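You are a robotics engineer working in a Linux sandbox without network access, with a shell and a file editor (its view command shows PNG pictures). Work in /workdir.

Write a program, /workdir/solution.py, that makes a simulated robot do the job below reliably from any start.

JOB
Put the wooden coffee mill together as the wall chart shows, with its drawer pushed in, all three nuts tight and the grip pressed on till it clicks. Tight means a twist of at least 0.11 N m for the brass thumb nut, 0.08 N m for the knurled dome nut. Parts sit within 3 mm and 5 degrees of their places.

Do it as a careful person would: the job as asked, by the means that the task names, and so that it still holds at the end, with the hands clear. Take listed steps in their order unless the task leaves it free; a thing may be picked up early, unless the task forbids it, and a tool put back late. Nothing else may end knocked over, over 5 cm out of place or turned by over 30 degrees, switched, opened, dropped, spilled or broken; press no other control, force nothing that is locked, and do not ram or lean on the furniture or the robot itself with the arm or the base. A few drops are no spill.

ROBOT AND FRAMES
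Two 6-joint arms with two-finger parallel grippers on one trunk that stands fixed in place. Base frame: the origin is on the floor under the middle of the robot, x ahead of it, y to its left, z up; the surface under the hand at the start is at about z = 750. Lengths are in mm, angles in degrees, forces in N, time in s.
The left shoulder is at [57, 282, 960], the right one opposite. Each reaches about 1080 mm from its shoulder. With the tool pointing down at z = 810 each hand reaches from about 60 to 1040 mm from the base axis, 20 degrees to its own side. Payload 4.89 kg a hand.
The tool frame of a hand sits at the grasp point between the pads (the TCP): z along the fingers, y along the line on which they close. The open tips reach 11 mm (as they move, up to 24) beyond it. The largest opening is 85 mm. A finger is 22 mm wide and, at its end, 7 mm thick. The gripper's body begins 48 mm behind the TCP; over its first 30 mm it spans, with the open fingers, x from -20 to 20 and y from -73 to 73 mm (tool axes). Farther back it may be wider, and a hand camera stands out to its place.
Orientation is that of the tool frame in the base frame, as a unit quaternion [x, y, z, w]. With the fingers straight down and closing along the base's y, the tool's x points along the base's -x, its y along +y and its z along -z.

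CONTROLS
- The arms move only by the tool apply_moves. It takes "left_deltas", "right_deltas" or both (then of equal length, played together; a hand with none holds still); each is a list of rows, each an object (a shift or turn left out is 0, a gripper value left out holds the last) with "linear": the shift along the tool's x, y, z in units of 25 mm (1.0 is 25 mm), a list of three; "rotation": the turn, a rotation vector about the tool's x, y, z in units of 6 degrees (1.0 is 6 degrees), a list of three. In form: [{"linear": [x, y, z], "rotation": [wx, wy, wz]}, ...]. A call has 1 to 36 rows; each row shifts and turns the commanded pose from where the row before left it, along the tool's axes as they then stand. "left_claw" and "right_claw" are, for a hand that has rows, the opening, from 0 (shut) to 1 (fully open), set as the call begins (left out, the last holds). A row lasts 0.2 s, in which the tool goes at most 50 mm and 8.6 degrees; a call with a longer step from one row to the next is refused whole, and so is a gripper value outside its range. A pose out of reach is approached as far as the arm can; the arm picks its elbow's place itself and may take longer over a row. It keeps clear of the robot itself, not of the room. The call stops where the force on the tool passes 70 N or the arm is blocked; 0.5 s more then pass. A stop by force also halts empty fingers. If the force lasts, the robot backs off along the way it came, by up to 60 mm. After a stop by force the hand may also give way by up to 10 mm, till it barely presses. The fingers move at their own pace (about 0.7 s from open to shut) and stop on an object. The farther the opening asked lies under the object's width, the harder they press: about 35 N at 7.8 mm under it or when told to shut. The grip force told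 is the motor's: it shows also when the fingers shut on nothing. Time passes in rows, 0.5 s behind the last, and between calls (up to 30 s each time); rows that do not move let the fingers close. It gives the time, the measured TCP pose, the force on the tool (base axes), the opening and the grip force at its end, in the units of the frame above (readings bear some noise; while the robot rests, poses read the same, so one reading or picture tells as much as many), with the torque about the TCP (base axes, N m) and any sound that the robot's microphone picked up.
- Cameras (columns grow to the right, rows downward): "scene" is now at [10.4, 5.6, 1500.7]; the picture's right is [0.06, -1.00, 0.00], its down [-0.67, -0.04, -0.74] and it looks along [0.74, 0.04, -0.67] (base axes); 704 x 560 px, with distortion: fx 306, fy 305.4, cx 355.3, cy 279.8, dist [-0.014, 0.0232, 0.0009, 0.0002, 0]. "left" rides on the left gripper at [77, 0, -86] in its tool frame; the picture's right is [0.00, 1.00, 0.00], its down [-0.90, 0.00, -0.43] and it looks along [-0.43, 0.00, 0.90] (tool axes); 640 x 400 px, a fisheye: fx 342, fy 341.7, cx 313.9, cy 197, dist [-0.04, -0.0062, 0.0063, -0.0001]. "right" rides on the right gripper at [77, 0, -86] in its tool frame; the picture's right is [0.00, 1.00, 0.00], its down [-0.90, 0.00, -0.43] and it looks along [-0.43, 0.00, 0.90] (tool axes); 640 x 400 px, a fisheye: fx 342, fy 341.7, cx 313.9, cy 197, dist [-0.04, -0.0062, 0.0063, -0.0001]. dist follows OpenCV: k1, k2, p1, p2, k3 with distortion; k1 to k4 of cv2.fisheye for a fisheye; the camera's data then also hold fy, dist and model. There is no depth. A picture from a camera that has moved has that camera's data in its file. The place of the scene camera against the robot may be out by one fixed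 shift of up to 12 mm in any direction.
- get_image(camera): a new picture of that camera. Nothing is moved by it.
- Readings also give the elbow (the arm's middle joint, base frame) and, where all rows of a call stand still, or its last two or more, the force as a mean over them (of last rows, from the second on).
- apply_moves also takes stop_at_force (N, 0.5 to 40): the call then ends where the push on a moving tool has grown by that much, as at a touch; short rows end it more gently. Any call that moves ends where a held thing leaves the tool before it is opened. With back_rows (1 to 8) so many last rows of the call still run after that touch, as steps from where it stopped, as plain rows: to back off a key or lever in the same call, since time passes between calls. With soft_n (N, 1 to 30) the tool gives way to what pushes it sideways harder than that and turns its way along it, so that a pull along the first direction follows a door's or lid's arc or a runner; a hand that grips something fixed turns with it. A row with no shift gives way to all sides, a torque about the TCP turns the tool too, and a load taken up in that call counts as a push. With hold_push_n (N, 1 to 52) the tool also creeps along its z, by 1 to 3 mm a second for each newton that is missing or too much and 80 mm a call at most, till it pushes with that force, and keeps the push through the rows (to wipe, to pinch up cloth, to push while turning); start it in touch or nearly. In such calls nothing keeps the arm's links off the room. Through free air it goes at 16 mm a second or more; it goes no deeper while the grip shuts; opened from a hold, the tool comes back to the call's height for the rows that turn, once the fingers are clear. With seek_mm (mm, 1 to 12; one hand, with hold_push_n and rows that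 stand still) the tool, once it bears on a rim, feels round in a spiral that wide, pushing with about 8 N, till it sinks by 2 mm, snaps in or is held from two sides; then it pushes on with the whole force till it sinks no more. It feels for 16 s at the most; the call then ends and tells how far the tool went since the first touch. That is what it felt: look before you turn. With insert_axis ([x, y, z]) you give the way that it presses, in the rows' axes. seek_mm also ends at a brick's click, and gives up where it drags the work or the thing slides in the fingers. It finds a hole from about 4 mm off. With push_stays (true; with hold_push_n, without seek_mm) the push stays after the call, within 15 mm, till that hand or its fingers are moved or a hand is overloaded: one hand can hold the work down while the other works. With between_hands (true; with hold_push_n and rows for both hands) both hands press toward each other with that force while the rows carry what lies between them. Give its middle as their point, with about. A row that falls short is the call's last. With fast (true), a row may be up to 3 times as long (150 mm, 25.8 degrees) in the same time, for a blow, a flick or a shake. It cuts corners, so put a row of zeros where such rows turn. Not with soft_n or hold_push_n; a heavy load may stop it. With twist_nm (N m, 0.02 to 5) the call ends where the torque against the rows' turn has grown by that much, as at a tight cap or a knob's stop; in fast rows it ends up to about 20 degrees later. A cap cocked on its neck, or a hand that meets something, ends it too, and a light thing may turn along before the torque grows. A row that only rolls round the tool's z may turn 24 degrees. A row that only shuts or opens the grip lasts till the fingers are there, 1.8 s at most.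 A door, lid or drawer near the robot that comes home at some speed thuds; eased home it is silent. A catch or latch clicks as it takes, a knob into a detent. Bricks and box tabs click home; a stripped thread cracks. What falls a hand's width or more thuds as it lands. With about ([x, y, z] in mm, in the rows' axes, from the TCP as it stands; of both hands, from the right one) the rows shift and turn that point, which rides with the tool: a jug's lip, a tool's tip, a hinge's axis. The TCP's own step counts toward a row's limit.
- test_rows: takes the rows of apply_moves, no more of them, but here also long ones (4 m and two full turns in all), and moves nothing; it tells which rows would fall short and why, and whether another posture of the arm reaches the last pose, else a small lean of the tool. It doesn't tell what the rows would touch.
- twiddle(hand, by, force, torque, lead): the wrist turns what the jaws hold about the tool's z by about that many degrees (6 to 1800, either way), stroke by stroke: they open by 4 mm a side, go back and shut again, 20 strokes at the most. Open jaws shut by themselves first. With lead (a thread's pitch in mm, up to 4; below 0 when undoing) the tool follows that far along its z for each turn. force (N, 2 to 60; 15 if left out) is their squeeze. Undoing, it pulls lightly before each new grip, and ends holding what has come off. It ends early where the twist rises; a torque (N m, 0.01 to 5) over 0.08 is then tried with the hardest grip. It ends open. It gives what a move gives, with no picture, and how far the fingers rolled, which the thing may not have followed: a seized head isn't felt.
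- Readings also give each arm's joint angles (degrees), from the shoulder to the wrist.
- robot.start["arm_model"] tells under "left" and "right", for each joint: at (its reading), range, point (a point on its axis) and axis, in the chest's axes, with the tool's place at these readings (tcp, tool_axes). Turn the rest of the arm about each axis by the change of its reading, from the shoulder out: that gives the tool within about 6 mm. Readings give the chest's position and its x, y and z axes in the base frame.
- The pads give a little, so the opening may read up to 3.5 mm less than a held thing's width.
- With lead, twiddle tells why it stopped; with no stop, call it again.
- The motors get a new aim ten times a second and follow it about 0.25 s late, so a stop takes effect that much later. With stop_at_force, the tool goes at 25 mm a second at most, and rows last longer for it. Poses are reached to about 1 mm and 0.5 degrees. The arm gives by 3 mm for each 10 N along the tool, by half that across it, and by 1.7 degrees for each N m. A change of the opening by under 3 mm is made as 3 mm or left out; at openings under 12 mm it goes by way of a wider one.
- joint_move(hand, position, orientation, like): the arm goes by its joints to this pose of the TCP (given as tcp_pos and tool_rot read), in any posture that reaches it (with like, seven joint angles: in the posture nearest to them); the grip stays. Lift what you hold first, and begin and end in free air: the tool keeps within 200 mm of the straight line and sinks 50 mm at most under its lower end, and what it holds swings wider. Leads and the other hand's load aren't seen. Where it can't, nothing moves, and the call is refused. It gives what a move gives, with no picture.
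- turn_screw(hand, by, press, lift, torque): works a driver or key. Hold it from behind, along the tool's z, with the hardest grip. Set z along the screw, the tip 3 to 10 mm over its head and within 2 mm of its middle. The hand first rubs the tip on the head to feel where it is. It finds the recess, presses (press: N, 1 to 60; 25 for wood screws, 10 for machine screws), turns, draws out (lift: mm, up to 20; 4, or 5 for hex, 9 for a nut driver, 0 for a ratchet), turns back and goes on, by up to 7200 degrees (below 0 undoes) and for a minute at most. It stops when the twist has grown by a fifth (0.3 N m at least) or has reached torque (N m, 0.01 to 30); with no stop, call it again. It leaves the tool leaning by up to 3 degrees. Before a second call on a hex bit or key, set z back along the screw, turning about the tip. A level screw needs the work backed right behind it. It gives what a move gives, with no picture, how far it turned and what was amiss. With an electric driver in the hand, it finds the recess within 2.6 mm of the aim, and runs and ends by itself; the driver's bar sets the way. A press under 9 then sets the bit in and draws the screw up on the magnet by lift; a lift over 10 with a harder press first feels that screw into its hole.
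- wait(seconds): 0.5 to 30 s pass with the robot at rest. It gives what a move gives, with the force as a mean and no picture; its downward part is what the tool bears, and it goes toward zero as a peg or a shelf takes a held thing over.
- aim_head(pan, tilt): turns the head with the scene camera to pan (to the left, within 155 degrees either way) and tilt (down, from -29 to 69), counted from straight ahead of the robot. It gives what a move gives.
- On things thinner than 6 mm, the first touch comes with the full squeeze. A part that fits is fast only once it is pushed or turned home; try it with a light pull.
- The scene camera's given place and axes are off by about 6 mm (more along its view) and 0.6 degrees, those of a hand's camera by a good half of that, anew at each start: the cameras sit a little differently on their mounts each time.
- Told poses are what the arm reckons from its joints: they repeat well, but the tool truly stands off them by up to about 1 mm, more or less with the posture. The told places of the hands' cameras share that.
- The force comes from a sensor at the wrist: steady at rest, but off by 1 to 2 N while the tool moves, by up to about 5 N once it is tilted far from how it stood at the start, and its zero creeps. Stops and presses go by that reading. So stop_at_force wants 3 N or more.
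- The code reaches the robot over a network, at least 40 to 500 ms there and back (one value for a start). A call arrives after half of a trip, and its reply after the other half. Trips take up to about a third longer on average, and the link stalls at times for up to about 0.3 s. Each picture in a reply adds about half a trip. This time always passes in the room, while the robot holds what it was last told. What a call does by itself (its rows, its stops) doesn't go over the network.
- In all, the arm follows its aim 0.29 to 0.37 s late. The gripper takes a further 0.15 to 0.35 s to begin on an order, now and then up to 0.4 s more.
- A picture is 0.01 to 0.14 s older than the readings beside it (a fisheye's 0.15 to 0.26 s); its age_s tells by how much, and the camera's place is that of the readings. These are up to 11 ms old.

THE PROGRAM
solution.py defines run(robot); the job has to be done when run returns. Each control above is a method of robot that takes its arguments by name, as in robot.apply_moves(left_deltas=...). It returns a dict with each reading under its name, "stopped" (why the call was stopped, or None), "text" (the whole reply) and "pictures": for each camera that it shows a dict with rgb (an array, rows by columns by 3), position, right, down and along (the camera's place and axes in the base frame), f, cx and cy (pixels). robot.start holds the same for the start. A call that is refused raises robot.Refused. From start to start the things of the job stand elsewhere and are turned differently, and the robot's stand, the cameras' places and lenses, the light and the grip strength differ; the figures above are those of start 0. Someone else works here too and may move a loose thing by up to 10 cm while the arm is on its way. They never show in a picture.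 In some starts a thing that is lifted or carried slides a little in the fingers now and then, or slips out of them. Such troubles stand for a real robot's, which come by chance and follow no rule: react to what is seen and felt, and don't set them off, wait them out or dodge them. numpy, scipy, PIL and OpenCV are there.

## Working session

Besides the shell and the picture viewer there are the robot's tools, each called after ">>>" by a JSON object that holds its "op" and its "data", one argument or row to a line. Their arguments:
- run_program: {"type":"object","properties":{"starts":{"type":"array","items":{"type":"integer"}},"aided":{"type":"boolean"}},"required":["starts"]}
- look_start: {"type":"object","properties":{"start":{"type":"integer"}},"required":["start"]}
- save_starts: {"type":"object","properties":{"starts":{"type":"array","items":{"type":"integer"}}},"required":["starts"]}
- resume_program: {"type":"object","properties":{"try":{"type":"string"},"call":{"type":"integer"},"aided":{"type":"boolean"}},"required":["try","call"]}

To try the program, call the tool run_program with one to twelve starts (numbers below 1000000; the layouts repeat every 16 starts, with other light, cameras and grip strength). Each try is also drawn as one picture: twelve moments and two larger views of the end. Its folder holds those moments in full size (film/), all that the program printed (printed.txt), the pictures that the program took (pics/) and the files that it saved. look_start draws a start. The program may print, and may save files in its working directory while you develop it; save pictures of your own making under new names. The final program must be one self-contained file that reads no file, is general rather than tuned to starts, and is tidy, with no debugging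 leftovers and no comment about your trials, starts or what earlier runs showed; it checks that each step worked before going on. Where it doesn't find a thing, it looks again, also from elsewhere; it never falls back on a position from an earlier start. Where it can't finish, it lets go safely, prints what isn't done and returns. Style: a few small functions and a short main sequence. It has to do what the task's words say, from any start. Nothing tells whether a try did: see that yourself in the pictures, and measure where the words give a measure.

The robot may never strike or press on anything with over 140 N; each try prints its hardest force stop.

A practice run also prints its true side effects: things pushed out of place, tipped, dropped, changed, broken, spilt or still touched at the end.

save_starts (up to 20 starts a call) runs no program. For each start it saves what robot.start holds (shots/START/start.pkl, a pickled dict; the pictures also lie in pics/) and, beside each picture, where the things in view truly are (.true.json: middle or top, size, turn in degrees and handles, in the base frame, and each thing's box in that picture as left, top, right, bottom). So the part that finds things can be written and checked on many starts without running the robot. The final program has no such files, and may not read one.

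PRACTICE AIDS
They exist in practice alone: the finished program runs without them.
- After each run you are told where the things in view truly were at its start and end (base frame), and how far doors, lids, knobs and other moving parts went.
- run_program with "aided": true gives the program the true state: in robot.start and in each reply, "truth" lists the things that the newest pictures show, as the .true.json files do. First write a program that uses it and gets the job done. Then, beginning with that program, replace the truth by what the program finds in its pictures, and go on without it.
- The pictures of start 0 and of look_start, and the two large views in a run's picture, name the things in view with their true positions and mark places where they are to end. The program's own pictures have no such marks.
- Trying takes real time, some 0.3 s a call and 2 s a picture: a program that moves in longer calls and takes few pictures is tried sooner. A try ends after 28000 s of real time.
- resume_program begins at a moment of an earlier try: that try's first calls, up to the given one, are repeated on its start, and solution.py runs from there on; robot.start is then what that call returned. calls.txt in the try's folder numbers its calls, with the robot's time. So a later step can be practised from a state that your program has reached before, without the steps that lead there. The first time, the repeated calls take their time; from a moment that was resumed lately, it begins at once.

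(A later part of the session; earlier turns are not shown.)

```bash
cd /workdir; ls; ls dev; wc -l dev/*.py; cat dev/p1_geometry.py
```

```text
dev
lay.py
pics
runs
shots
solution.py
start0
base.py
cal0.py
cal1.py
d0.py
d1.py
d2.py
d3.py
d4.py
d5.py
e1.py
e10.py
e11.py
e12.py
e13.py
e14.py
e2.py
e3.py
e4.py
e5.py
e6.py
e7.py
e8.py
e9.py
fing0.py
fing1.py
fing2.py
geo0.py
m0.py
m1.py
m2.py
m3.py
meas.py
mont.py
mount11.pkl
p1_geometry.py
p2_vision.py
p3_parts.py
p4_hand.py
p5_search.py
x_exp.py
x_tools.py
   40 dev/base.py
   21 dev/cal0.py
   39 dev/cal1.py
   18 dev/d0.py
   21 dev/d1.py
   38 dev/d2.py
   11 dev/d3.py
   17 dev/d4.py
   13 dev/d5.py
   11 dev/e1.py
   43 dev/e10.py
   12 dev/e11.py
   16 dev/e12.py
   17 dev/e13.py
   16 dev/e14.py
   25 dev/e2.py
   60 dev/e3.py
   29 dev/e4.py
   54 dev/e5.py
   19 dev/e6.py
   21 dev/e7.py
   34 dev/e8.py
   17 dev/e9.py
   17 dev/fing0.py
   35 dev/fing1.py
   16 dev/fing2.py
   39 dev/geo0.py
   19 dev/m0.py
   10 dev/m1.py
   27 dev/m2.py
   23 dev/m3.py
   21 dev/meas.py
   14 dev/mont.py
  157 dev/p1_geometry.py
  160 dev/p2_vision.py
   27 dev/p3_parts.py
  106 dev/p4_hand.py
   77 dev/p5_search.py
   59 dev/x_exp.py
   37 dev/x_tools.py
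 1436 total
import cv2
import numpy as np
from scipy.spatial.transform import Rotation

# ---------------------------------------------------------------- poses (4 x 4, mm and degrees)

X, Y, Z = np.eye(3)


def shift(x=0., y=0., z=0.):
    T = np.eye(4)
    T[:3, 3] = x, y, z
    return T


def turn(x=0., y=0., z=0.):
    T = np.eye(4)
    T[:3, :3] = Rotation.from_rotvec([x, y, z], degrees=True).as_matrix()
    return T


def carry(T, points):
    return np.asarray(points, float) @ T[:3, :3].T + T[:3, 3]


def rotvec(T):
    return Rotation.from_matrix(T[:3, :3]).as_rotvec(degrees=True)


def heading(v):
    return np.degrees(np.arctan2(v[1], v[0]))


def lean(T):
    return np.degrees(np.arccos(np.clip(T[2, 2], -1, 1)))


def wrap(angle, period=360):
    return (angle + period / 2) % period - period / 2


def unit(v):
    return v / (np.linalg.norm(v, axis=-1, keepdims=True) + 1e-9)


inv, norm = np.linalg.inv, np.linalg.norm

# ---------------------------------------------------------------- solids


def line(a, b, step):
    """Points on a straight edge, each with its direction."""
    a, b = np.asarray(a, float), np.asarray(b, float)
    n = max(1, int(norm(b - a) / step))
    return np.hstack([a + np.outer((np.arange(n) + .5) / n, b - a), np.tile(unit(b - a), (n, 1))])


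def circle(x, y, z, r, step):
    a = np.linspace(0, 2 * np.pi, max(10, int(2 * np.pi * r / step)), endpoint=False)
    c, s = np.cos(a), np.sin(a)
    return np.column_stack([x + r * c, y + r * s, z + 0 * a, -s, c, 0 * a])


class Box:
    """A block between two corners, with upright bores (x, y, radius)."""

    def __init__(self, lo, hi, bores=(), place=np.eye(4)):
        self.lo, self.hi, self.bores, self.place = np.minimum(lo, hi), np.maximum(lo, hi), bores, place
        self.hull = carry(place, [[x, y, z] for x in (lo[0], hi[0]) for y in (lo[1], hi[1]) for z in (lo[2], hi[2])])
        self.back = inv(place)

    def holds(self, P):
        inside = ((P > self.lo + .1) & (P < self.hi - .1)).all(-1)
        for x, y, r in self.bores:
            inside &= np.hypot(P[..., 0] - x, P[..., 1] - y) > r + .1
        return inside

    def edges(self, eye, step):
        corners = carry(self.back, self.hull)
        found = [line(corners[i], corners[i + d], step) for d in (1, 2, 4) for i in range(8) if not i & d]
        return np.vstack(found + [circle(x, y, self.hi[2], r, step / 2) for x, y, r in self.bores])


class Lathe:
    """A closed outline of (radius, height) corners, turned about the z axis."""

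    def __init__(self, outline, place=np.eye(4)):
        self.outline, self.place, self.back = np.array(outline, float), place, inv(place)
        self.hull = carry(place, np.vstack([circle(0, 0, z, r, r / 4)[:, :3] for r, z in outline if r]))
        self.low = self.outline[:, 1].min() - 1
        cells = np.round((self.outline - [0, self.low]) * 10).astype(np.int32)
        section = cv2.fillPoly(np.zeros(cells.max(0)[::-1] + 10, np.uint8), [cells], 1)
        self.section = cv2.erode(section, np.ones((5, 5), np.uint8)).astype(bool)

    def holds(self, P):
        rows, columns = self.section.shape
        return self.section[np.clip((P[..., 2] - self.low) * 10 + .5, 0, rows - 1).astype(int),
                            np.minimum(np.hypot(P[..., 0], P[..., 1]) * 10 + .5, columns - 1).astype(int)]

    def edges(self, eye, step):
        """The sharp rims, and the outline of everything else."""
        found, sides = [], unit(np.roll(self.outline, -1, 0) - self.outline)
        for (r, z), before, after in zip(self.outline, np.roll(sides, 1, 0), sides):
            if r:
                rim = circle(0, 0, z, r, step)
                sight = np.column_stack([rim[:, :2] @ eye[:2] / r - r, eye[2] - rim[:, 2]])
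                grazed = (sight @ [before[1], -before[0]]) * (sight @ [after[1], -after[0]]) < 0
                found.append(rim[grazed | (before @ after < .83)])
        for (r0, z0), (r1, z1) in zip(self.outline, self.outline[1:]):
            if z1 > z0 + 1 and r0 and r1:
                graze = (r0 + (r1 - r0) / (z1 - z0) * (eye[2] - z0)) / (np.hypot(eye[0], eye[1]) + 1e-9)
                for a in np.arctan2(eye[1], eye[0]) + np.arccos(np.clip(graze, -1, 1)) * np.array([-1, 1]):
                    c, s = np.cos(a), np.sin(a)
                    found += [line([r0 * c, r0 * s, z0], [r1 * c, r1 * s, z1], step * .7)] * int(abs(graze) < 1)
        return np.vstack(found)


def tube(r, z0, z1, bore=0., place=np.eye(4)):
    return Lathe([(bore, z0), (r, z0), (r, z1), (bore, z1)], place)


class Shape:
    def __init__(self, *pieces):
        self.pieces = pieces
        self.hull = np.vstack([p.hull for p in pieces])
        self.middle = (self.hull.min(0) + self.hull.max(0)) / 2
        self.radius = norm(self.hull - self.middle, axis=1).max()
        scatter = np.random.default_rng(0).uniform(self.hull.min(0), self.hull.max(0), (600, 3))
        self.core = scatter[self.holds(scatter)][:40]

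    def holds(self, points):
        return np.any([p.holds(carry(p.back, points)) for p in self.pieces], 0)

    def hides(self, points, eye):
        """Which of the points cannot be seen from the eye (both in the shape's frame)."""
        way = unit(eye - points)
        near = ((self.middle - points) * way).sum(1)
        chord = self.radius ** 2 + near ** 2 - ((self.middle - points) ** 2).sum(1)
        maybe = (chord > 0) & (near + self.radius > 0)
        start = np.maximum(near[maybe] - np.sqrt(chord[maybe]), 0)
        end = np.minimum(near[maybe] + np.sqrt(chord[maybe]), norm(eye - points[maybe], axis=1))
        t = start[:, None] + np.outer(end - start, np.linspace(0, 1, 20 + int(self.radius * .6)) ** 1.6)
        probes = points[maybe, None] + t[..., None] * way[maybe, None]
        hidden = np.zeros(len(points), bool)
        hidden[maybe] = self.holds(probes).any(1)
        return hidden

    def edges(self, T, eye, others=(), step=None):
        """The edge points (own frame) and their directions that show from the eye, past other (shape, pose)s."""
        own_eye, found = carry(inv(T), eye), []
        for p in self.pieces:
            e = p.edges(carry(p.back, own_eye), step or 1.2 + self.radius / 25)
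            found.append(np.hstack([carry(p.place, e[:, :3]), e[:, 3:] @ p.place[:3, :3].T]))
        e = np.vstack(found)
        for shape, pose in ((self, T), *others):
            e = e[~shape.hides(carry(inv(pose) @ T, e[:, :3]), carry(inv(pose), eye))]
        return e[:, :3], e[:, 3:]
```

```bash
cd /workdir; cat dev/p2_vision.py; cat dev/p3_parts.py
```

```text
# ---------------------------------------------------------------- pictures

# Against the table's colour: log(red / green) and log(green / blue), their spreads, least and most brightness.
WOOD, COPPER, BRASS = (.37, .47, .13, .21, .03, 9), (.65, .68, .33, .28, .03, 9), (.27, 1., .11, .3, .03, 9)
BLACK, STEEL, WHITE = (.03, .08, .16, .2, -1, .3), (-.01, .07, .09, .11, .13, 9), (.01, .08, .06, .09, .5, 9)
GREEN, BARE = (-.1, .24, .11, .11, .03, 9), (0, .01, .06, .06, .3, 9)


class View:
    """A hand camera's picture, with the camera's pose and what stands in its way."""

    def __init__(self, picture, pose, white, blockers=()):
        self.pose, self.eye, self.blockers = pose, pose[:3, 3], list(blockers)
        self.focal, self.centre = np.array([picture['f'], picture['fy']]), np.array([picture['cx'], picture['cy']])
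        self.dist = np.r_[picture['dist'][::-1], 1]
        self.colour = cv2.GaussianBlur(picture['rgb'].astype(np.float32), (0, 0), .8) / white.astype(np.float32)
        self.tone = np.sqrt(self.colour + .04)
        self.size = np.array(self.colour.shape[1::-1])
        gx, gy = (cv2.Sobel(self.tone, -1, *d, scale=1 / 8) for d in ((1, 0), (0, 1)))
        self.noise = max(np.percentile(np.hypot(norm(gx, axis=2), norm(gy, axis=2)), 25), .0015)
        across = [norm(gx * np.cos(a) + gy * np.sin(a), axis=2) for a in np.arange(12) * np.pi / 12]
        ridges = [across[k] - 1.2 * across[k - 6] - .7 * cv2.GaussianBlur(across[k], (0, 0), 4) for k in range(12)]
        self.edginess = [self.strength(ridge).astype(np.float32) for ridge in ridges]
        self.spread = {}

    def strength(self, gradient):
        return np.clip((gradient - self.noise) / (.012 + 2 * self.noise), 0, 1)

    def project(self, points):
        q = (points - self.eye) @ self.pose[:3, :3]
        r = np.hypot(q[..., 0], q[..., 1]) + 1e-9
        angle = np.arctan2(r, q[..., 2])
        return self.centre + self.focal * q[..., :2] * (angle * np.polyval(self.dist, angle ** 2) / r)[..., None]

    def shows(self, uv, margin=4):
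        return (uv > margin).all(-1) & (uv < self.size - margin).all(-1) & (norm(uv - self.centre, axis=-1) < 335)

    def read(self, image, uv):
        flat = uv.reshape(len(uv), -1, 2).astype(np.float32)
        return cv2.remap(image, flat, None, cv2.INTER_LINEAR, borderMode=cv2.BORDER_REPLICATE).reshape(*uv.shape[:-1], -1)

    def cover(self, things):
        """Which pixels the (shape, pose)s cover."""
        mask = np.zeros(self.colour.shape[:2], np.uint8)
        for shape, T in things:
            for piece in shape.pieces:
                corners = carry(T, piece.hull)
                if ((corners - self.eye) @ self.pose[:3, 2]).min() > 0:
                    cv2.fillConvexPoly(mask, cv2.convexHull(self.project(corners).round().astype(np.int32)), 1)
        return mask

    def painted(self, paint, others=()):
        """How much each pixel looks like a paint; not a number where something known is in the way."""
        red, green, blue = np.moveaxis(np.log(self.colour + .03), 2, 0)
        a, b, a_spread, b_spread, least, most = paint
        like = np.exp(-(((red - green - a) / a_spread) ** 2 + ((green - blue - b) / b_spread) ** 2) ** 2 / 2)
        like *= np.clip(np.minimum(self.colour[..., 1] - least, most - self.colour[..., 1]) / .08 + .5, 0, 1)
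        like[cv2.dilate(self.cover([*self.blockers, *others]), np.ones((3, 3))) > 0] = np.nan
        return like.astype(np.float32)

    def pick(self, image, points):
        """The image's values where the points show; not a number where they do not."""
        uv = self.project(points)
        u, v = np.moveaxis(np.clip(uv + .5, 0, self.size - 1).astype(int), -1, 0)
        return np.where(self.shows(uv), image[v, u], np.nan)

    def outline(self, shape, T, others=(), step=None):
        """Edge points of a shape that should show: own coordinates, pixels and normals in the picture."""
        points, ways = shape.edges(T, self.eye, (*self.blockers, *others), step)
        uv = self.project(carry(T, points))
        normals = unit(self.project(carry(T, points + .1 * ways)) - uv)[:, ::-1] * [1, -1]
        keep = self.shows(uv)
        return points[keep], uv[keep], normals[keep]

    def support(self, uv, normals, slack):
        """Mean edge strength under outlines (..., n, 2), each point allowed to be off by slack pixels."""
        if slack not in self.spread:
            kernel = cv2.getStructuringElement(cv2.MORPH_ELLIPSE, (2 * slack + 1,) * 2)
            self.spread[slack] = np.stack([cv2.GaussianBlur(cv2.dilate(e, kernel), (0, 0), .3 + slack / 2)
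                                           for e in self.edginess])
        way = np.round(np.arctan2(normals[..., 1], normals[..., 0]) * 12 / np.pi).astype(int) % 12
        u, v = np.moveaxis(np.clip(uv + .5, 0, self.size - 1).astype(int), -1, 0)
        return self.spread[slack][way, v, u].mean(-1)

    def snap(self, uv, normals, reach):
        """How far along its normal each point has to go to lie on an edge, and how clear that edge is."""
        offsets = np.arange(-reach - .75, reach + .8, .25)
        across = uv[:, None] + offsets[:, None] * normals[:, None]
        tone = sum(self.read(self.tone, across + k * normals[:, None, ::-1] * [1, -1]) for k in (-1, 0, 1)) / 3
        slope, offsets = norm(tone[:, 4:] - tone[:, :-4], axis=2), offsets[2:-2]
        peak = (slope[:, 1:-1] >= slope[:, :-2]) & (slope[:, 1:-1] >= slope[:, 2:])
        merit = peak * np.sqrt(slope[:, 1:-1]) * np.exp(-.7 * (offsets[1:-1] / reach) ** 2)
        rows, best = np.arange(len(uv)), merit.argmax(1)
        return offsets[best + 1], self.strength(slope[rows, best + 1]) * peak[rows, best]


def nudge(T, q, frame):
    """The pose T after a shift q[:3] and a turn q[3:] in the given frame."""
    return frame @ shift(*q[:3]) @ turn(*q[3:]) @ inv(frame) @ T


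def fit(shape, T, views, give, axes=np.eye(4), pivot=None, others=(), expected=None, reaches=(5, 3, 2, 1.5)):
    """Pulls a pose onto the edges in the views; returns it and the share of its edges that were seen.

    give: how far the pose may differ from the expected one, along and about the axes (0 holds it)."""
    expected, give = T if expected is None else expected, np.array(give, float)
    frame = axes.copy()
    frame[:3, 3] = carry(expected, shape.middle if pivot is None else pivot)
    off = inv(frame) @ T @ inv(expected) @ frame
    q, free = np.r_[off[:3, 3], rotvec(off)], np.flatnonzero(give)
    for reach in reaches:
        seen = [(view, *view.outline(shape, nudge(expected, q, frame), others)) for view in views]
        seen = [(view, points, uv, normals, *view.snap(uv, normals, reach)) for view, points, uv, normals in seen
                if len(points) > 5]
        if not seen:
            return T, 0.

        def misses(q):
            pose = nudge(expected, q, frame)
            return np.concatenate([((view.project(carry(pose, points)) - uv) * normals).sum(1) - gone
                                   for view, points, uv, normals, gone, _ in seen])

        clear = np.concatenate([s[5] for s in seen])
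        miss = misses(q)
        slopes = np.column_stack([(misses(q + .01 * np.eye(6)[k]) - miss) / .01 * give[k] for k in free])
        step = np.zeros(len(free))
        for scale in (1, .5, .3, .3, .3):
            weight = clear / (1 + ((miss + slopes @ step) / (scale * reach)) ** 2) ** 2 * min(1, 150 / len(clear))
            step = -np.linalg.solve(slopes.T * weight @ slopes + np.eye(len(free)),
                                    slopes.T * weight @ miss + q[free] / give[free])
        q[free] += step * give[free]
    return nudge(expected, q, frame), float(np.mean(clear * np.exp(-((miss + slopes @ step) / 1.2) ** 2)))


def grid(*axes):
    return np.stack(np.meshgrid(*axes, indexing='ij'), -1).reshape(-1, len(axes))


def span(half, step):
    return np.arange(-int(half / step), int(half / step) + 1) * step


def best_shift(shape, T, views, shifts, slack, others=()):
    """The best supported among shifted copies of a pose, and its support."""
    total, count = np.zeros(len(shifts)), 0
    for view in views:
        points, _, normals = view.outline(shape, T, others, 1.5 + shape.radius / 12)
        if len(points) > 5:
            total += view.support(view.project(carry(T, points) + shifts[:, None]), normals, slack) * len(points)
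            count += len(points)
    return shift(*shifts[total.argmax()]) @ T, total.max() / max(count, 1)


def best_place(shape, T, views, half, turns, others=()):
    """The best supported pose within half a width of T, turned about the upright by one of the angles."""
    middle = shift(*carry(T, shape.middle))
    shifts = grid(*[span(half, max(1., half / 12))] * 2, [0])
    return max((best_shift(shape, nudge(T, [0, 0, 0, 0, 0, a], middle), views, shifts, 2, others) for a in turns),
               key=lambda one: one[1])[0]

# ---------------------------------------------------------------- the mill and its parts (origin: middle of the underside)

TABLE, TRAY, RIM = 750., 754., 762.
POST = 49.

BODY = Shape(Box([-60, -60, 78], [60, 60, 85.5], [(0, 0, 21.7)]), Box([-60.5, -60.5, 2], [60.5, 60.5, 11]),
             Box([-55, 44.5, 11], [55, 55, 78]), Box([-55, -44.5, 11], [55, -55, 78]),
             Box([-55, -44.5, 48], [-44, 44.5, 78]), Box([44, -44.5, 11], [55, 44.5, 78]),
             tube(3, 85, 140, place=shift(y=POST)), tube(3, 85, 140, place=shift(y=-POST)))
DRAWER = Shape(Box([-8, -46.75, 0], [0, 46.75, 38.5]), Box([0, 37.5, 0], [92.5, 42.6, 34.5]),
               Box([0, -37.5, 0], [92.5, -42.6, 34.5]), Box([87.5, -37.5, 0], [92.5, 37.5, 34.5]),
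               Box([0, -37.5, 0], [87.5, 37.5, 4]),
               Lathe([(0, 0), (3.5, 0), (3.5, 11), (7.5, 12), (7.5, 19), (0, 19)], shift(-8, 0, 19.3) @ turn(y=-90)))
SPINDLE = Shape(Lathe([(0, 0), (4, 0), (4, 13), (15.75, 13), (15.75, 15), (7.75, 37), (6, 37), (6, 79), (4, 79),
                       (4, 119), (0, 119)]))
RING = Shape(Lathe([(17, 0), (21, 0), (21, 12), (27, 12), (27, 21), (15, 21), (10.75, 14)]))
HOPPER = Shape(Lathe([(28, 0), (30, 0), (30, 13), (39.75, 26.5), (39.75, 38), (37.5, 38), (37.5, 27.5), (23.75, 12.75),
                      (16.5, 12.75), (16.5, 10.5), (28, 10.5)]))
BRIDGE = Shape(Box([-59.5, -11, 0], [59.5, 11, 8], [(0, 0, 6.1), (POST, 0, 3.2), (-POST, 0, 3.2)]))
THUMB_NUT = Shape(Lathe([(3, 0), (7, 0), (7, 5), (10.3, 5), (10.3, 14), (3, 14)]))
SPACER = Shape(tube(8, 0, 12, 4.3))
WHEEL = Shape(tube(14.7, 0, 8.7, 4.1))
CRANK = Shape(tube(10, 0, 8.7, 4.1), Box([8, -5.75, 0], [62, 5.75, 8.25]), tube(8.75, 0, 8.7, place=shift(68)),
              tube(3.5, 8.7, 22, place=shift(68)))
DOME_NUT = Shape(Lathe([(0, 0), (10.7, 0), (10.7, 12.5), (9, 16), (6.5, 18.7), (3, 20), (0, 20)]))
GRIP = Shape(Lathe([(4, 0), (9, 0), (9, 10), (13.3, 17.3), (13.3, 26.8), (9.75, 30.5), (5, 33), (0, 33), (0, 14), (4, 14)]))
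```

```bash
cd /workdir; cat dev/p4_hand.py; cat dev/p5_search.py
```

```text
# ---------------------------------------------------------------- the hands

DOWN = turn(y=180)
OPEN = 85.


def tool(yaw, tilt=0., roll=0.):
    """Fingers down, tilted towards the heading yaw; the camera rides on the other side."""
    return turn(z=yaw) @ turn(y=-tilt) @ turn(x=roll) @ DOWN


def fingertip(gap):
    """How far the fingers reach beyond the TCP."""
    return np.sqrt(57 ** 2 - (gap / 2 - 5.7) ** 2) - 32.7


def mirrored(boxes):
    return Shape(*[Box(np.multiply(lo, [1, s, 1]), np.multiply(hi, [1, s, 1])) for lo, hi in boxes for s in (-1, 1)])


def finger_boxes(gap):
    g, tip = gap / 2, fingertip(gap)
    return [([-11, g, tip - 40], [11, g + 7.5, tip]), ([-13, g + 5, tip - 50], [13, g + 14, tip - 18]),
            ([-20, g, tip - 62], [20, g + 34, tip - 38])]


class PadEdges(Shape):
    """The edges of the open pads that the hand's own camera sees."""

    def __init__(self):
        self.middle, self.radius = np.zeros(3), 50
        ends = [((-11, 42.55, -24.5), (-11, 42.55, 9)), ((-9, 42.55, 11), (9, 42.55, 11)), ((11, 43.7, -24.5), (11, 43.7, 9)),
                ((11, 50.05, -24.5), (11, 50.05, 1)), ((11, 44.55, -26.5), (11, 48.55, -26.5))]
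        self.lines = np.vstack([line(*np.multiply(pair, [1, s, 1]), 1.) for pair in ends for s in (-1, 1)])

    def edges(self, T, eye, others=(), step=None):
        return self.lines[:, :3], self.lines[:, 3:]


def between(a, b, pace):
    """Poses from a to b, one for each row. The yaw never passes the back, where the wrist would run out."""
    ends = [np.r_[T[:3, 3], Rotation.from_matrix((T @ DOWN)[:3, :3]).as_euler('ZYX', degrees=True)] for T in (a, b)]
    way = ends[1] - ends[0]
    n = int(max(norm(way[:3]) / pace, norm(way[3:]) / min(7.5, pace))) + 1
    return [shift(*q[:3]) @ tool(q[3], -q[4], q[5]) for q in ends[0] + np.outer(np.arange(1, n + 1) / n, way)]


class Hand:
    def __init__(self, robot, side):
        self.robot, self.side, self.outward = robot, side, 1 if side == 'left' else -1
        self.note(robot.start)
        self.aim = self.pose
        self.calibrate(robot.start['pictures'][side])

    def note(self, reply):
        self.pose = shift(*reply[self.side + '_tcp_pos'])
        self.pose[:3, :3] = Rotation.from_quat(reply[self.side + '_tool_rot']).as_matrix()
        self.gap, self.force = reply[self.side + '_finger_gap'], np.array(reply[self.side + '_force'])
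        return reply

    def calibrate(self, picture):
        """Finds how the camera really sits on the hand from where the open pads show."""
        told = shift(*picture['position'])
        told[:3, :3] = Rotation.from_matrix(np.column_stack([picture[k] for k in ('right', 'down', 'along')])).as_matrix()
        told = inv(self.pose) @ told
        self.white = np.median(picture['rgb'][60:160, 200:440].reshape(-1, 3), 0)
        pads, views = PadEdges(), [View(picture, told, self.white)]
        T, _ = best_shift(pads, np.eye(4), views, grid(span(8, 1), span(8, 1), span(16, 1.5)) @ told[:3, :3].T, 2)
        T, _ = fit(pads, T, views, [4, 4, 6, .3, .3, .3], told, told[:3, 3], expected=np.eye(4))
        self.mount = inv(T) @ told

    def look(self):
        picture = self.robot.get_image(camera=self.side)['pictures'][self.side]
        return View(picture, self.pose @ self.mount, self.white, [(mirrored(finger_boxes(self.gap)), self.pose)])

    def stretch(self, T):
        """How far the arm has to stretch for a pose, as a share of its length."""
        wrist = carry(T, [0, 0, -242]) - [60, 420 * self.outward, 960]
        return np.hypot(np.sqrt(max(wrist[0] ** 2 + wrist[1] ** 2 - 134 ** 2, 0)) - 100, wrist[2]) / 817

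    def move(self, *goals, pace=45., gap=None, **options):
        """Goes through the poses; tells whether the hand got to the last one unhindered."""
        path = [self.aim]
        for goal in goals:
            path += between(path[-1], goal, pace)
        if gap is not None:
            options[self.side + '_claw'] = float(np.clip(gap / OPEN, 0, 1))
        for first in range(0, len(path) - 1, 36):
            piece = path[first:first + 37]
            steps = [inv(a) @ b for a, b in zip(piece, piece[1:])]
            options[self.side + '_deltas'] = [{'linear': (s[:3, 3] / 25).tolist(), 'rotation': (rotvec(s) / 6).tolist()}
                                              for s in steps]
            self.reply = self.note(self.robot.apply_moves(**options))
            self.aim = min(piece, key=lambda T: norm((T - self.pose)[:3, 3])) if self.reply['stopped'] else piece[-1]
            short = (self.pose - self.aim)[:3, 3]
            if norm(short) > .7:
                self.aim = shift(*short) @ self.aim
            if norm(rotvec(inv(self.aim) @ self.pose)) > 1.5:
                self.aim = self.pose
            if self.reply['stopped'] or norm(short) > 8:
                return False
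        return True

    def fingers(self, gap):
        self.move(self.aim, gap=gap)

# ---------------------------------------------------------------- finding things


def paint_share(view, paint, points):
    """The mean likeness of the points (..., n, 3) that show, marked down where few of them do."""
    like = view.pick(paint, points)
    return np.nansum(like, -1) / np.maximum(np.isfinite(like).sum(-1), .6 * points.shape[-2])


def sweep(shape, view, paint, cells, rests):
    """Tries the resting poses on all the cells; yields the best guess of each tile and pose, with its merit."""
    slack = 2 if shape.radius < 45 else 3
    about = cv2.blur(np.nan_to_num(paint), (int(shape.radius),) * 2)
    cells = cells[view.pick(about, cells + carry(rests[0], shape.middle)) > .1]
    tiles = (cells[:, :2] // 50) @ [1, 1000]
    for tile in np.unique(tiles):
        for T in rests:
            here = cells[tiles == tile]
            share = paint_share(view, paint, here[:, None] + carry(T, shape.core[:20]))
            here, share = here[share > .4], share[share > .4]
            if len(here):
                points, _, normals = view.outline(shape, shift(*here.mean(0)) @ T, step=2 + shape.radius / 10)
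                if len(points) > 12:
                    uv = view.project(carry(T, points) + here[:, None])
                    merit = (view.support(uv, normals, slack) - .4 * view.support(uv, normals[:, ::-1] * [1, -1], slack)) * share ** .5
                    yield merit.max(), shift(*here[merit.argmax()]) @ T


def standing_out(view, paint, shape, T):
    """How well a shape is filled with its paint and set off from calm surroundings in the picture."""
    cover, free = view.cover([(shape, T)]), np.isfinite(paint)
    inside = (cover > 0) & free
    around = (cv2.dilate(cover, np.ones((21, 21))) > cv2.dilate(cover, np.ones((7, 7)))) & free
    if min(inside.sum(), around.sum()) < 30:
        return 0.
    calm = 1 - np.max([edges[around] for edges in view.edginess], 0).mean()
    tones, beside = (view.tone[where][::1 + where.sum() // 150] for where in (inside, around))
    off = tones[:, None] - beside
    alike = abs(off.mean(2)) + 4 * norm(off - off.mean(2, keepdims=True), axis=2) < .07
    distinct = 1 - np.minimum(alike.mean(1) * 6, 1).mean()
    return paint_share(view, paint, carry(T, shape.core)) * calm * (.2 + .8 * distinct) * min(1, 1.3 * inside.sum() / cover.sum())


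def judge(part, T, views, paints, others):
    """Fits a guess to the two views that show it best; returns the pose and a score from 0 to 1."""
    shape, core, scores = part.shape, carry(T, part.shape.core), []
    worth = {view: np.isfinite(view.pick(paints[view], core)).mean() / norm(view.eye - core[0]) for view in views}
    best = [view for view in sorted(views, key=worth.get)[-2:] if worth[view] >= .6 * max(worth.values())]
    give = np.array(part.give(T))
    T = best_place(shape, T, best, 3 + shape.radius / 25, span(give[5], 150 / shape.radius), others)
    for view in best:
        T, score = fit(shape, T, [view], give, others=others)
        scores.append(score * standing_out(view, paints[view], shape, T) ** .5)
    return T, np.mean(scores)


def search(part, views, cells, others, rests):
    """Looks for a part on the cells; returns its likeliest pose and a score from 0 to 1."""
    paints, found = {view: view.painted(part.paint, others) for view in views}, [(None, 0.)]
    for view in views:
        guesses = sorted(sweep(part.shape, view, paints[view], cells, rests), key=lambda guess: -guess[0])
        found += [judge(part, T, views, paints, others) for merit, T in guesses[:4] if merit > .6 * guesses[0][0]]
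    search.found = found
    return max(found, key=lambda one: one[1])


def find_tray(view):
    """The green tray in front of a camera, as its pose and its half length and width."""
    cells = grid(span(250, 1), span(250, 1), [RIM - 2]) + [view.eye[0] + 130, view.eye[1], 0]
    green = (view.pick(view.painted(GREEN), cells) > .5).reshape(501, 501).astype(np.uint8)
    green = cv2.morphologyEx(cv2.morphologyEx(green, cv2.MORPH_OPEN, np.ones((3, 3))), cv2.MORPH_CLOSE, np.ones((13, 13)))
    blobs = cv2.findContours(green.T.copy(), cv2.RETR_EXTERNAL, cv2.CHAIN_APPROX_SIMPLE)[0]
    for blob in sorted(blobs, key=cv2.contourArea)[-1:]:
        middle, size, angle = cv2.minAreaRect(blob)
        if min(size) > 100:
            return shift(*(cells[0, :2] + middle), TABLE) @ turn(z=angle), np.array(size) / 2
```

```bash
cd /workdir; cat dev/x_tools.py; cat dev/d0.py; cat dev/d2.py; cat dev/x_exp.py
```

```text
# ---- development only
import pickle, os
np.set_printoptions(precision=2, suppress=True, linewidth=170)
class Spy:
    def __init__(s, robot, base=0):
        s.robot, s.start, s.n, s.last, s.pics = robot, robot.start, base, robot.start, []
        s.Refused = robot.Refused
    def __getattr__(s, name):
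        def call(**k):
            r = getattr(s.robot, name)(**k); s.n += 1; s.last = r
            if name != 'get_image' and (r.get('stopped') or name != 'apply_moves' or 'hold_push_n' in k):
                print('   #%d %s' % (s.n, name), {a: b for a, b in k.items() if 'deltas' not in a}, '|', extra(r['text']))
            elif 'sound' in r['text'].lower() or 'heard' in r['text'].lower(): print('   #%d' % s.n, extra(r['text']))
            return r
        return call
def extra(text):
    return ' / '.join(l for l in text.split('\n') if l.strip() and not l.startswith(('left_', 'right_', 'chest', 'head pan', 't:', 'left joints', 'right joints'))).replace('the force on the tool changed by as much as was asked; the commanded pose now lies on the row\'s line, as far along as the tool got', 'touch')[:600]
def P(T): return '%s %s' % (T[:3, 3].round(2), rotvec(T).round(2))
def say(tag, h): print('#%d t=%.0f' % (h.robot.n, h.robot.last.get('t', 0)), tag, h.side, h.pose[:3, 3], 'err', (h.pose - h.aim)[:3, 3], 'F', h.force, 'gap', h.gap)
def truth(robot, *names):
    for t in robot.last.get('truth', []):
        if any(n in t['name'] for n in names): print('      truth', t['name'], t['centre'], t['foot_top_z'], t['yaw'], t['tilt'])
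def overlay(v, items, name, scale=2):
    im = cv2.resize((255 * np.clip(v.colour[..., ::-1] * .8, 0, 1) ** .65).astype(np.uint8), None, fx=scale, fy=scale, interpolation=cv2.INTER_CUBIC)
    for k, (s, T) in enumerate(items):
        for q in v.outline(s, T, [(a, b) for a, b in items if b is not T])[1]:
            cv2.circle(im, tuple(((q + .5) * scale - .5).round().astype(int)), 1, [(255, 0, 255), (255, 255, 0), (0, 255, 0)][min(k, 2)], -1)
    cv2.imwrite(name + '.png', im)
def save_state(name, robot, hands, **more):
    pickle.dump(dict(n=robot.n, hands={h.side: {k: v for k, v in h.__dict__.items() if k not in ('robot', 'reply')} for h in hands}, **more), open(name + '.pkl', 'wb'))
    print('STATE', name, 'at call', robot.n)
def load_state(path, robot):
    d = pickle.load(open(path, 'rb')); robot = Spy(robot, d['n']); hands = []
    for side in ('left', 'right'):
        h = Hand.__new__(Hand); h.__dict__.update(d['hands'][side]); h.robot = robot; hands.append(h)
    return robot, hands[0], hands[1], d
import glob, json, pickle, sys, time
for f in sys.argv[1:1] or ('p1_geometry.py', 'p2_vision.py', 'p3_parts.py', 'p4_hand.py', 'x_tools.py'): exec(open('/workdir/dev/' + f).read())
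SH = {'coffee mill body': BODY, 'grounds drawer': DRAWER, 'black bridge': BRIDGE, 'mill spindle': SPINDLE, 'grinding ring': RING, 'copper hopper': HOPPER,
      'white spacer': SPACER, 'setting wheel': WHEEL, 'mill crank': CRANK, 'brass thumb nut': THUMB_NUT, 'knurled dome nut': DOME_NUT, 'wooden crank grip': GRIP}
def true_things(s):
    T = {}
    for c in ('scene', 'left', 'right'):
        for t in json.load(open(f'/workdir/shots/{s % 16}/pics/000_{c}.true.json'))['things']: T[(t['name'], tuple(t['centre']))] = t
    return list(T.values())
def true_pose(t):
    n, c = t['name'], t['centre']; s = SH[n]
    if n == 'wooden crank grip' and t['tilt'] > 20:
        return shift(*c) @ turn(z=t['yaw']) @ turn(y=t['tilt']) @ shift(z=-16.5)
    yaw = t['yaw'] + (90 if n in ('coffee mill body', 'grounds drawer') else 0)
    return shift(c[0], c[1], t['foot_top_z'][0]) @ turn(z=yaw) @ shift(-s.middle[0], -s.middle[1], 0)
def survey(s):
    d = pickle.load(open(glob.glob('/workdir/runs/01[78]_start%d/survey.pkl' % s)[0], 'rb'))
    return [View(q['picture'], q['pose'] @ q['mount'], q['white'], [(mirrored(finger_boxes(q['gap'])), q['pose'])]) for q in d]
exec(open('d0.py').read()); exec(open('p5_search.py').read())
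class Part:
    def __init__(s, name, shape, paint, yaws=(0,), tilts=(0,), lift=0):
        s.name, s.shape, s.paint, s.round = name, shape, paint, len(yaws) == 1
        s.rests = []
        for tilt in tilts:
            for yaw in (yaws if tilt % 180 == 0 else range(0, 360, 20)):
                T = turn(z=yaw) @ turn(y=tilt) @ shift(*-shape.middle)
                s.rests.append(shift(z=lift - carry(T, shape.hull)[:, 2].min()) @ T)
    def give(s, T):
        if s.round and lean(T) < 5: return [4, 4, 0, 0, 0, 0]
        return [4, 4, 0, 0, 0, 8] if not s.round else [4, 4, 1, 6, 6, 8]
PARTS = [Part('grounds drawer', DRAWER, WOOD, range(-180, 180, 10)), Part('copper hopper', HOPPER, COPPER), Part('wooden crank grip', GRIP, WOOD, tilts=(0, 76, 90)), 
         Part('black bridge', BRIDGE, BLACK, range(-90, 90, 10), lift=7), Part('mill crank', CRANK, BLACK, range(-180, 180, 10)), 
         Part('brass thumb nut', THUMB_NUT, BRASS), Part('brass thumb nut', THUMB_NUT, BRASS), Part('grinding ring', RING, STEEL), Part('mill spindle', SPINDLE, STEEL),
         Part('setting wheel', WHEEL, STEEL), Part('knurled dome nut', DOME_NUT, STEEL), Part('white spacer', SPACER, WHITE)]
body = Part('coffee mill body', BODY, WOOD, range(-28, 29, 7))
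for s in map(int, sys.argv[1:]):
    V = survey(s); TT = true_things(s); t0 = time.time()
    def rep(p, T, sc):
        if T is None: return '%s NONE' % p.name
        t = min([t for t in TT if t['name'] == p.name], key=lambda t: norm(carry(T, p.shape.middle) - t['centre']))
        e = carry(T, p.shape.middle) - t['centre']; a = norm(rotvec(inv(true_pose(t)) @ T)) if not p.round else np.degrees(np.arccos(np.clip(T[:3, 2] @ true_pose(t)[:3, 2], -1, 1)))
        return '!!%s %.0f/%.0f %.2f' % (p.name.split()[-2][:4] + p.name.split()[-1], norm(e), a, sc) if norm(e) > 5 or a > 10 else '%2.0f/%2.0f' % (100 * sc, 100 * max(b for a, b in search.found if a is None or norm(carry(a, p.shape.middle) - t['centre']) > 12 and p.shape is not THUMB_NUT))
    mill, sc = search(body, V[:2], grid(span(250, 5), span(400, 5), [TABLE]) + [750, 0, 0], [], body.rests); out = [rep(body, mill, sc)]; t1 = time.time()
    mill, sc = search(body, V[2:], grid(span(40, 4), span(40, 4), [0]) + mill[:3, 3], [], body.rests); out.append(rep(body, mill, sc))
    trays = [find_tray(V[3]), find_tray(V[5])]
    def ground(c):
        z = np.full(len(c), TABLE)
        for T, h in trays: z[(abs(carry(inv(T), np.c_[c, z])[:, :2]) < h).all(1)] = TRAY
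        return z
    known = [(BODY, mill)]
    for p in PARTS:
        st = 2.5 if p.shape.radius < 45 else 4; c = grid(span(215, st), span(290, st)) + mill[:2, 3] - [45, 0]
        T, sc = search(p, V[2:], np.c_[c, ground(c)], known, p.rests); out.append(rep(p, T, sc))
        if T is not None: known.append((p.shape, T))
        if '!!' in out[-1] and T is not None: out[-1] += str((T[:2, 3] - mill[:2, 3]).round())
    print(s, '%.0fs %.0fs' % (t1 - t0, time.time() - t1), ' '.join(out), *[(2 * h).round() for T, h in trays])

def xtake(h, shape, T, width, depth, ori, name, give=(4, 4, 0, 0, 0, 0), at=(0, 0), high=930, extra_gap=14):
    gap = min(85, width + extra_gap)
    grasp = lambda T: shift(*carry(T, [*at, depth])) @ ori @ shift(z=-fingertip(width))
    top = shape.hull[:, 2].max() - depth
    hover = shift(z=top + 25) @ grasp(T)
    up = lambda T: shift(z=max(0, high - T[2, 3])) @ T
    h.move(up(h.aim), up(hover), hover, gap=gap)
    v = h.look(); T, _ = best_shift(shape, T, [v], grid(span(10, 1), span(10, 1), [0]), 2); T, sc = fit(shape, T, [v], give); print(name, P(T), round(sc, 2)); truth(h.robot, name)
    overlay(v, [(shape, T)], name + '_a')
    h.move(shift(z=top + 6) @ grasp(T)); h.move(grasp(T), pace=5, stop_at_force=6); say('down', h)
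    h.fingers(0); say('shut', h)
    held = inv(h.pose) @ T
    h.move(shift(z=20) @ h.aim, pace=10); h.move(shift(z=25) @ h.aim)
    return xheld(h, shape, held, name + '_b', name)

def xheld(h, shape, held, tag, name, v=None):
    v = v or h.look()
    T, sc = fit(shape, h.pose @ held, [v], [1, 1, 1, .5, 1.5, .5], axes=h.pose); print('   in hand', P(inv(h.pose @ held) @ T), round(sc, 2), 'at', T[:3, 3]); truth(h.robot, name)
    overlay(v, [(shape, T)], tag)
    return inv(h.pose) @ T

def xput(h, shape, held, mill, seat, entry, name, others=(), high=950, yaw=None, seek=True, push=12):
    """seat: pose in the mill frame; entry: height above the seat at which the part is still free."""
    if yaw is not None:
        seat = seat @ turn(z=yaw - heading((mill @ seat @ inv(held))[:3, 1]) + 90)
    goal = lambda dz: shift(z=dz) @ mill @ seat @ inv(held)
    up = lambda T: shift(z=max(0, high - T[2, 3])) @ T
    h.move(up(h.aim), up(goal(entry + 12)), goal(entry + 12)); print('   stretch %.3f' % h.stretch(h.aim))
    v = h.look(); held = xheld(h, shape, held, name + '_c', name, v)
    mill, sc = fit(BODY, mill, [v], [2, 2, 0, 0, 0, 2], others=[(shape, h.pose @ held)] + [(s, mill @ T) for s, T in others]); print('   mill', P(mill), round(sc, 2)); truth(h.robot, 'body')
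    overlay(v, [(shape, h.pose @ held), (BODY, mill)] + [(s, mill @ T) for s, T in others], name + '_c')
    h.move(goal(entry + 2), pace=10); say('over', h); print('   rel', P(inv(mill) @ h.pose @ held))
    for k in range(2):
        h.move(goal(-3), pace=4, stop_at_force=5); say('touch', h); rel = inv(mill) @ h.pose @ held; print('   rel', P(rel))
        if rel[2, 3] < seat[2, 3] + 2.5 or not seek: break
        h.move(h.aim, hold_push_n=push, seek_mm=3, insert_axis=(-h.aim[2, :3]).tolist()); say('seek', h); print('   rel', P(inv(mill) @ h.pose @ held))
    return mill, held

def xleave(h, gap, rise, items, name):
    h.fingers(gap); h.move(shift(z=rise) @ h.aim, pace=15); v = h.look(); truth(h.robot, name, 'body'); overlay(v, items, name + '_d')

def resume(robot, path, n):
    robot, L, R, d = load_state(path, robot); robot.n = n
    for h in (L, R):
        h.note(robot.start); h.aim = h.pose
    return robot, L, R, d

def yaws(robot, h):
    h.look(); t = {a['name']: a for a in robot.last['truth']}
    g = lambda n: '%s %s z%s t%s' % (n.split()[-1], t[n]['yaw'], t[n]['foot_top_z'], t[n]['tilt']) if n in t else '-'
    rel = wrap(t['knurled dome nut']['yaw'] - t['mill spindle']['yaw']) if 'mill spindle' in t and 'knurled dome nut' in t else None
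    print('      REL', rel, '|', ' | '.join(g(n) for n in ('knurled dome nut', 'mill spindle', 'white spacer', 'setting wheel', 'mill crank', 'coffee mill body')))

def roll(h, by, per=8., still=0, **k):
    n = int(abs(by) / per + .99)
    r = h.note(h.robot.robot.apply_moves(**{h.side + '_deltas': [{'rotation': [0, 0, 0]}] * still + [{'rotation': [0, 0, by / n / 6]}] * n}, **k)); h.aim = h.pose; h.robot.n += 1; h.robot.last = r
    print('   roll', by, k, 'yaw %.0f' % heading(-h.pose[:3, 0]), 'z %.1f' % h.pose[2, 3], 'F', h.force, 'T', r[h.side + '_ft_torque'], 'gap', h.gap, '|', extra(r['text'])[:150])
    return r
```

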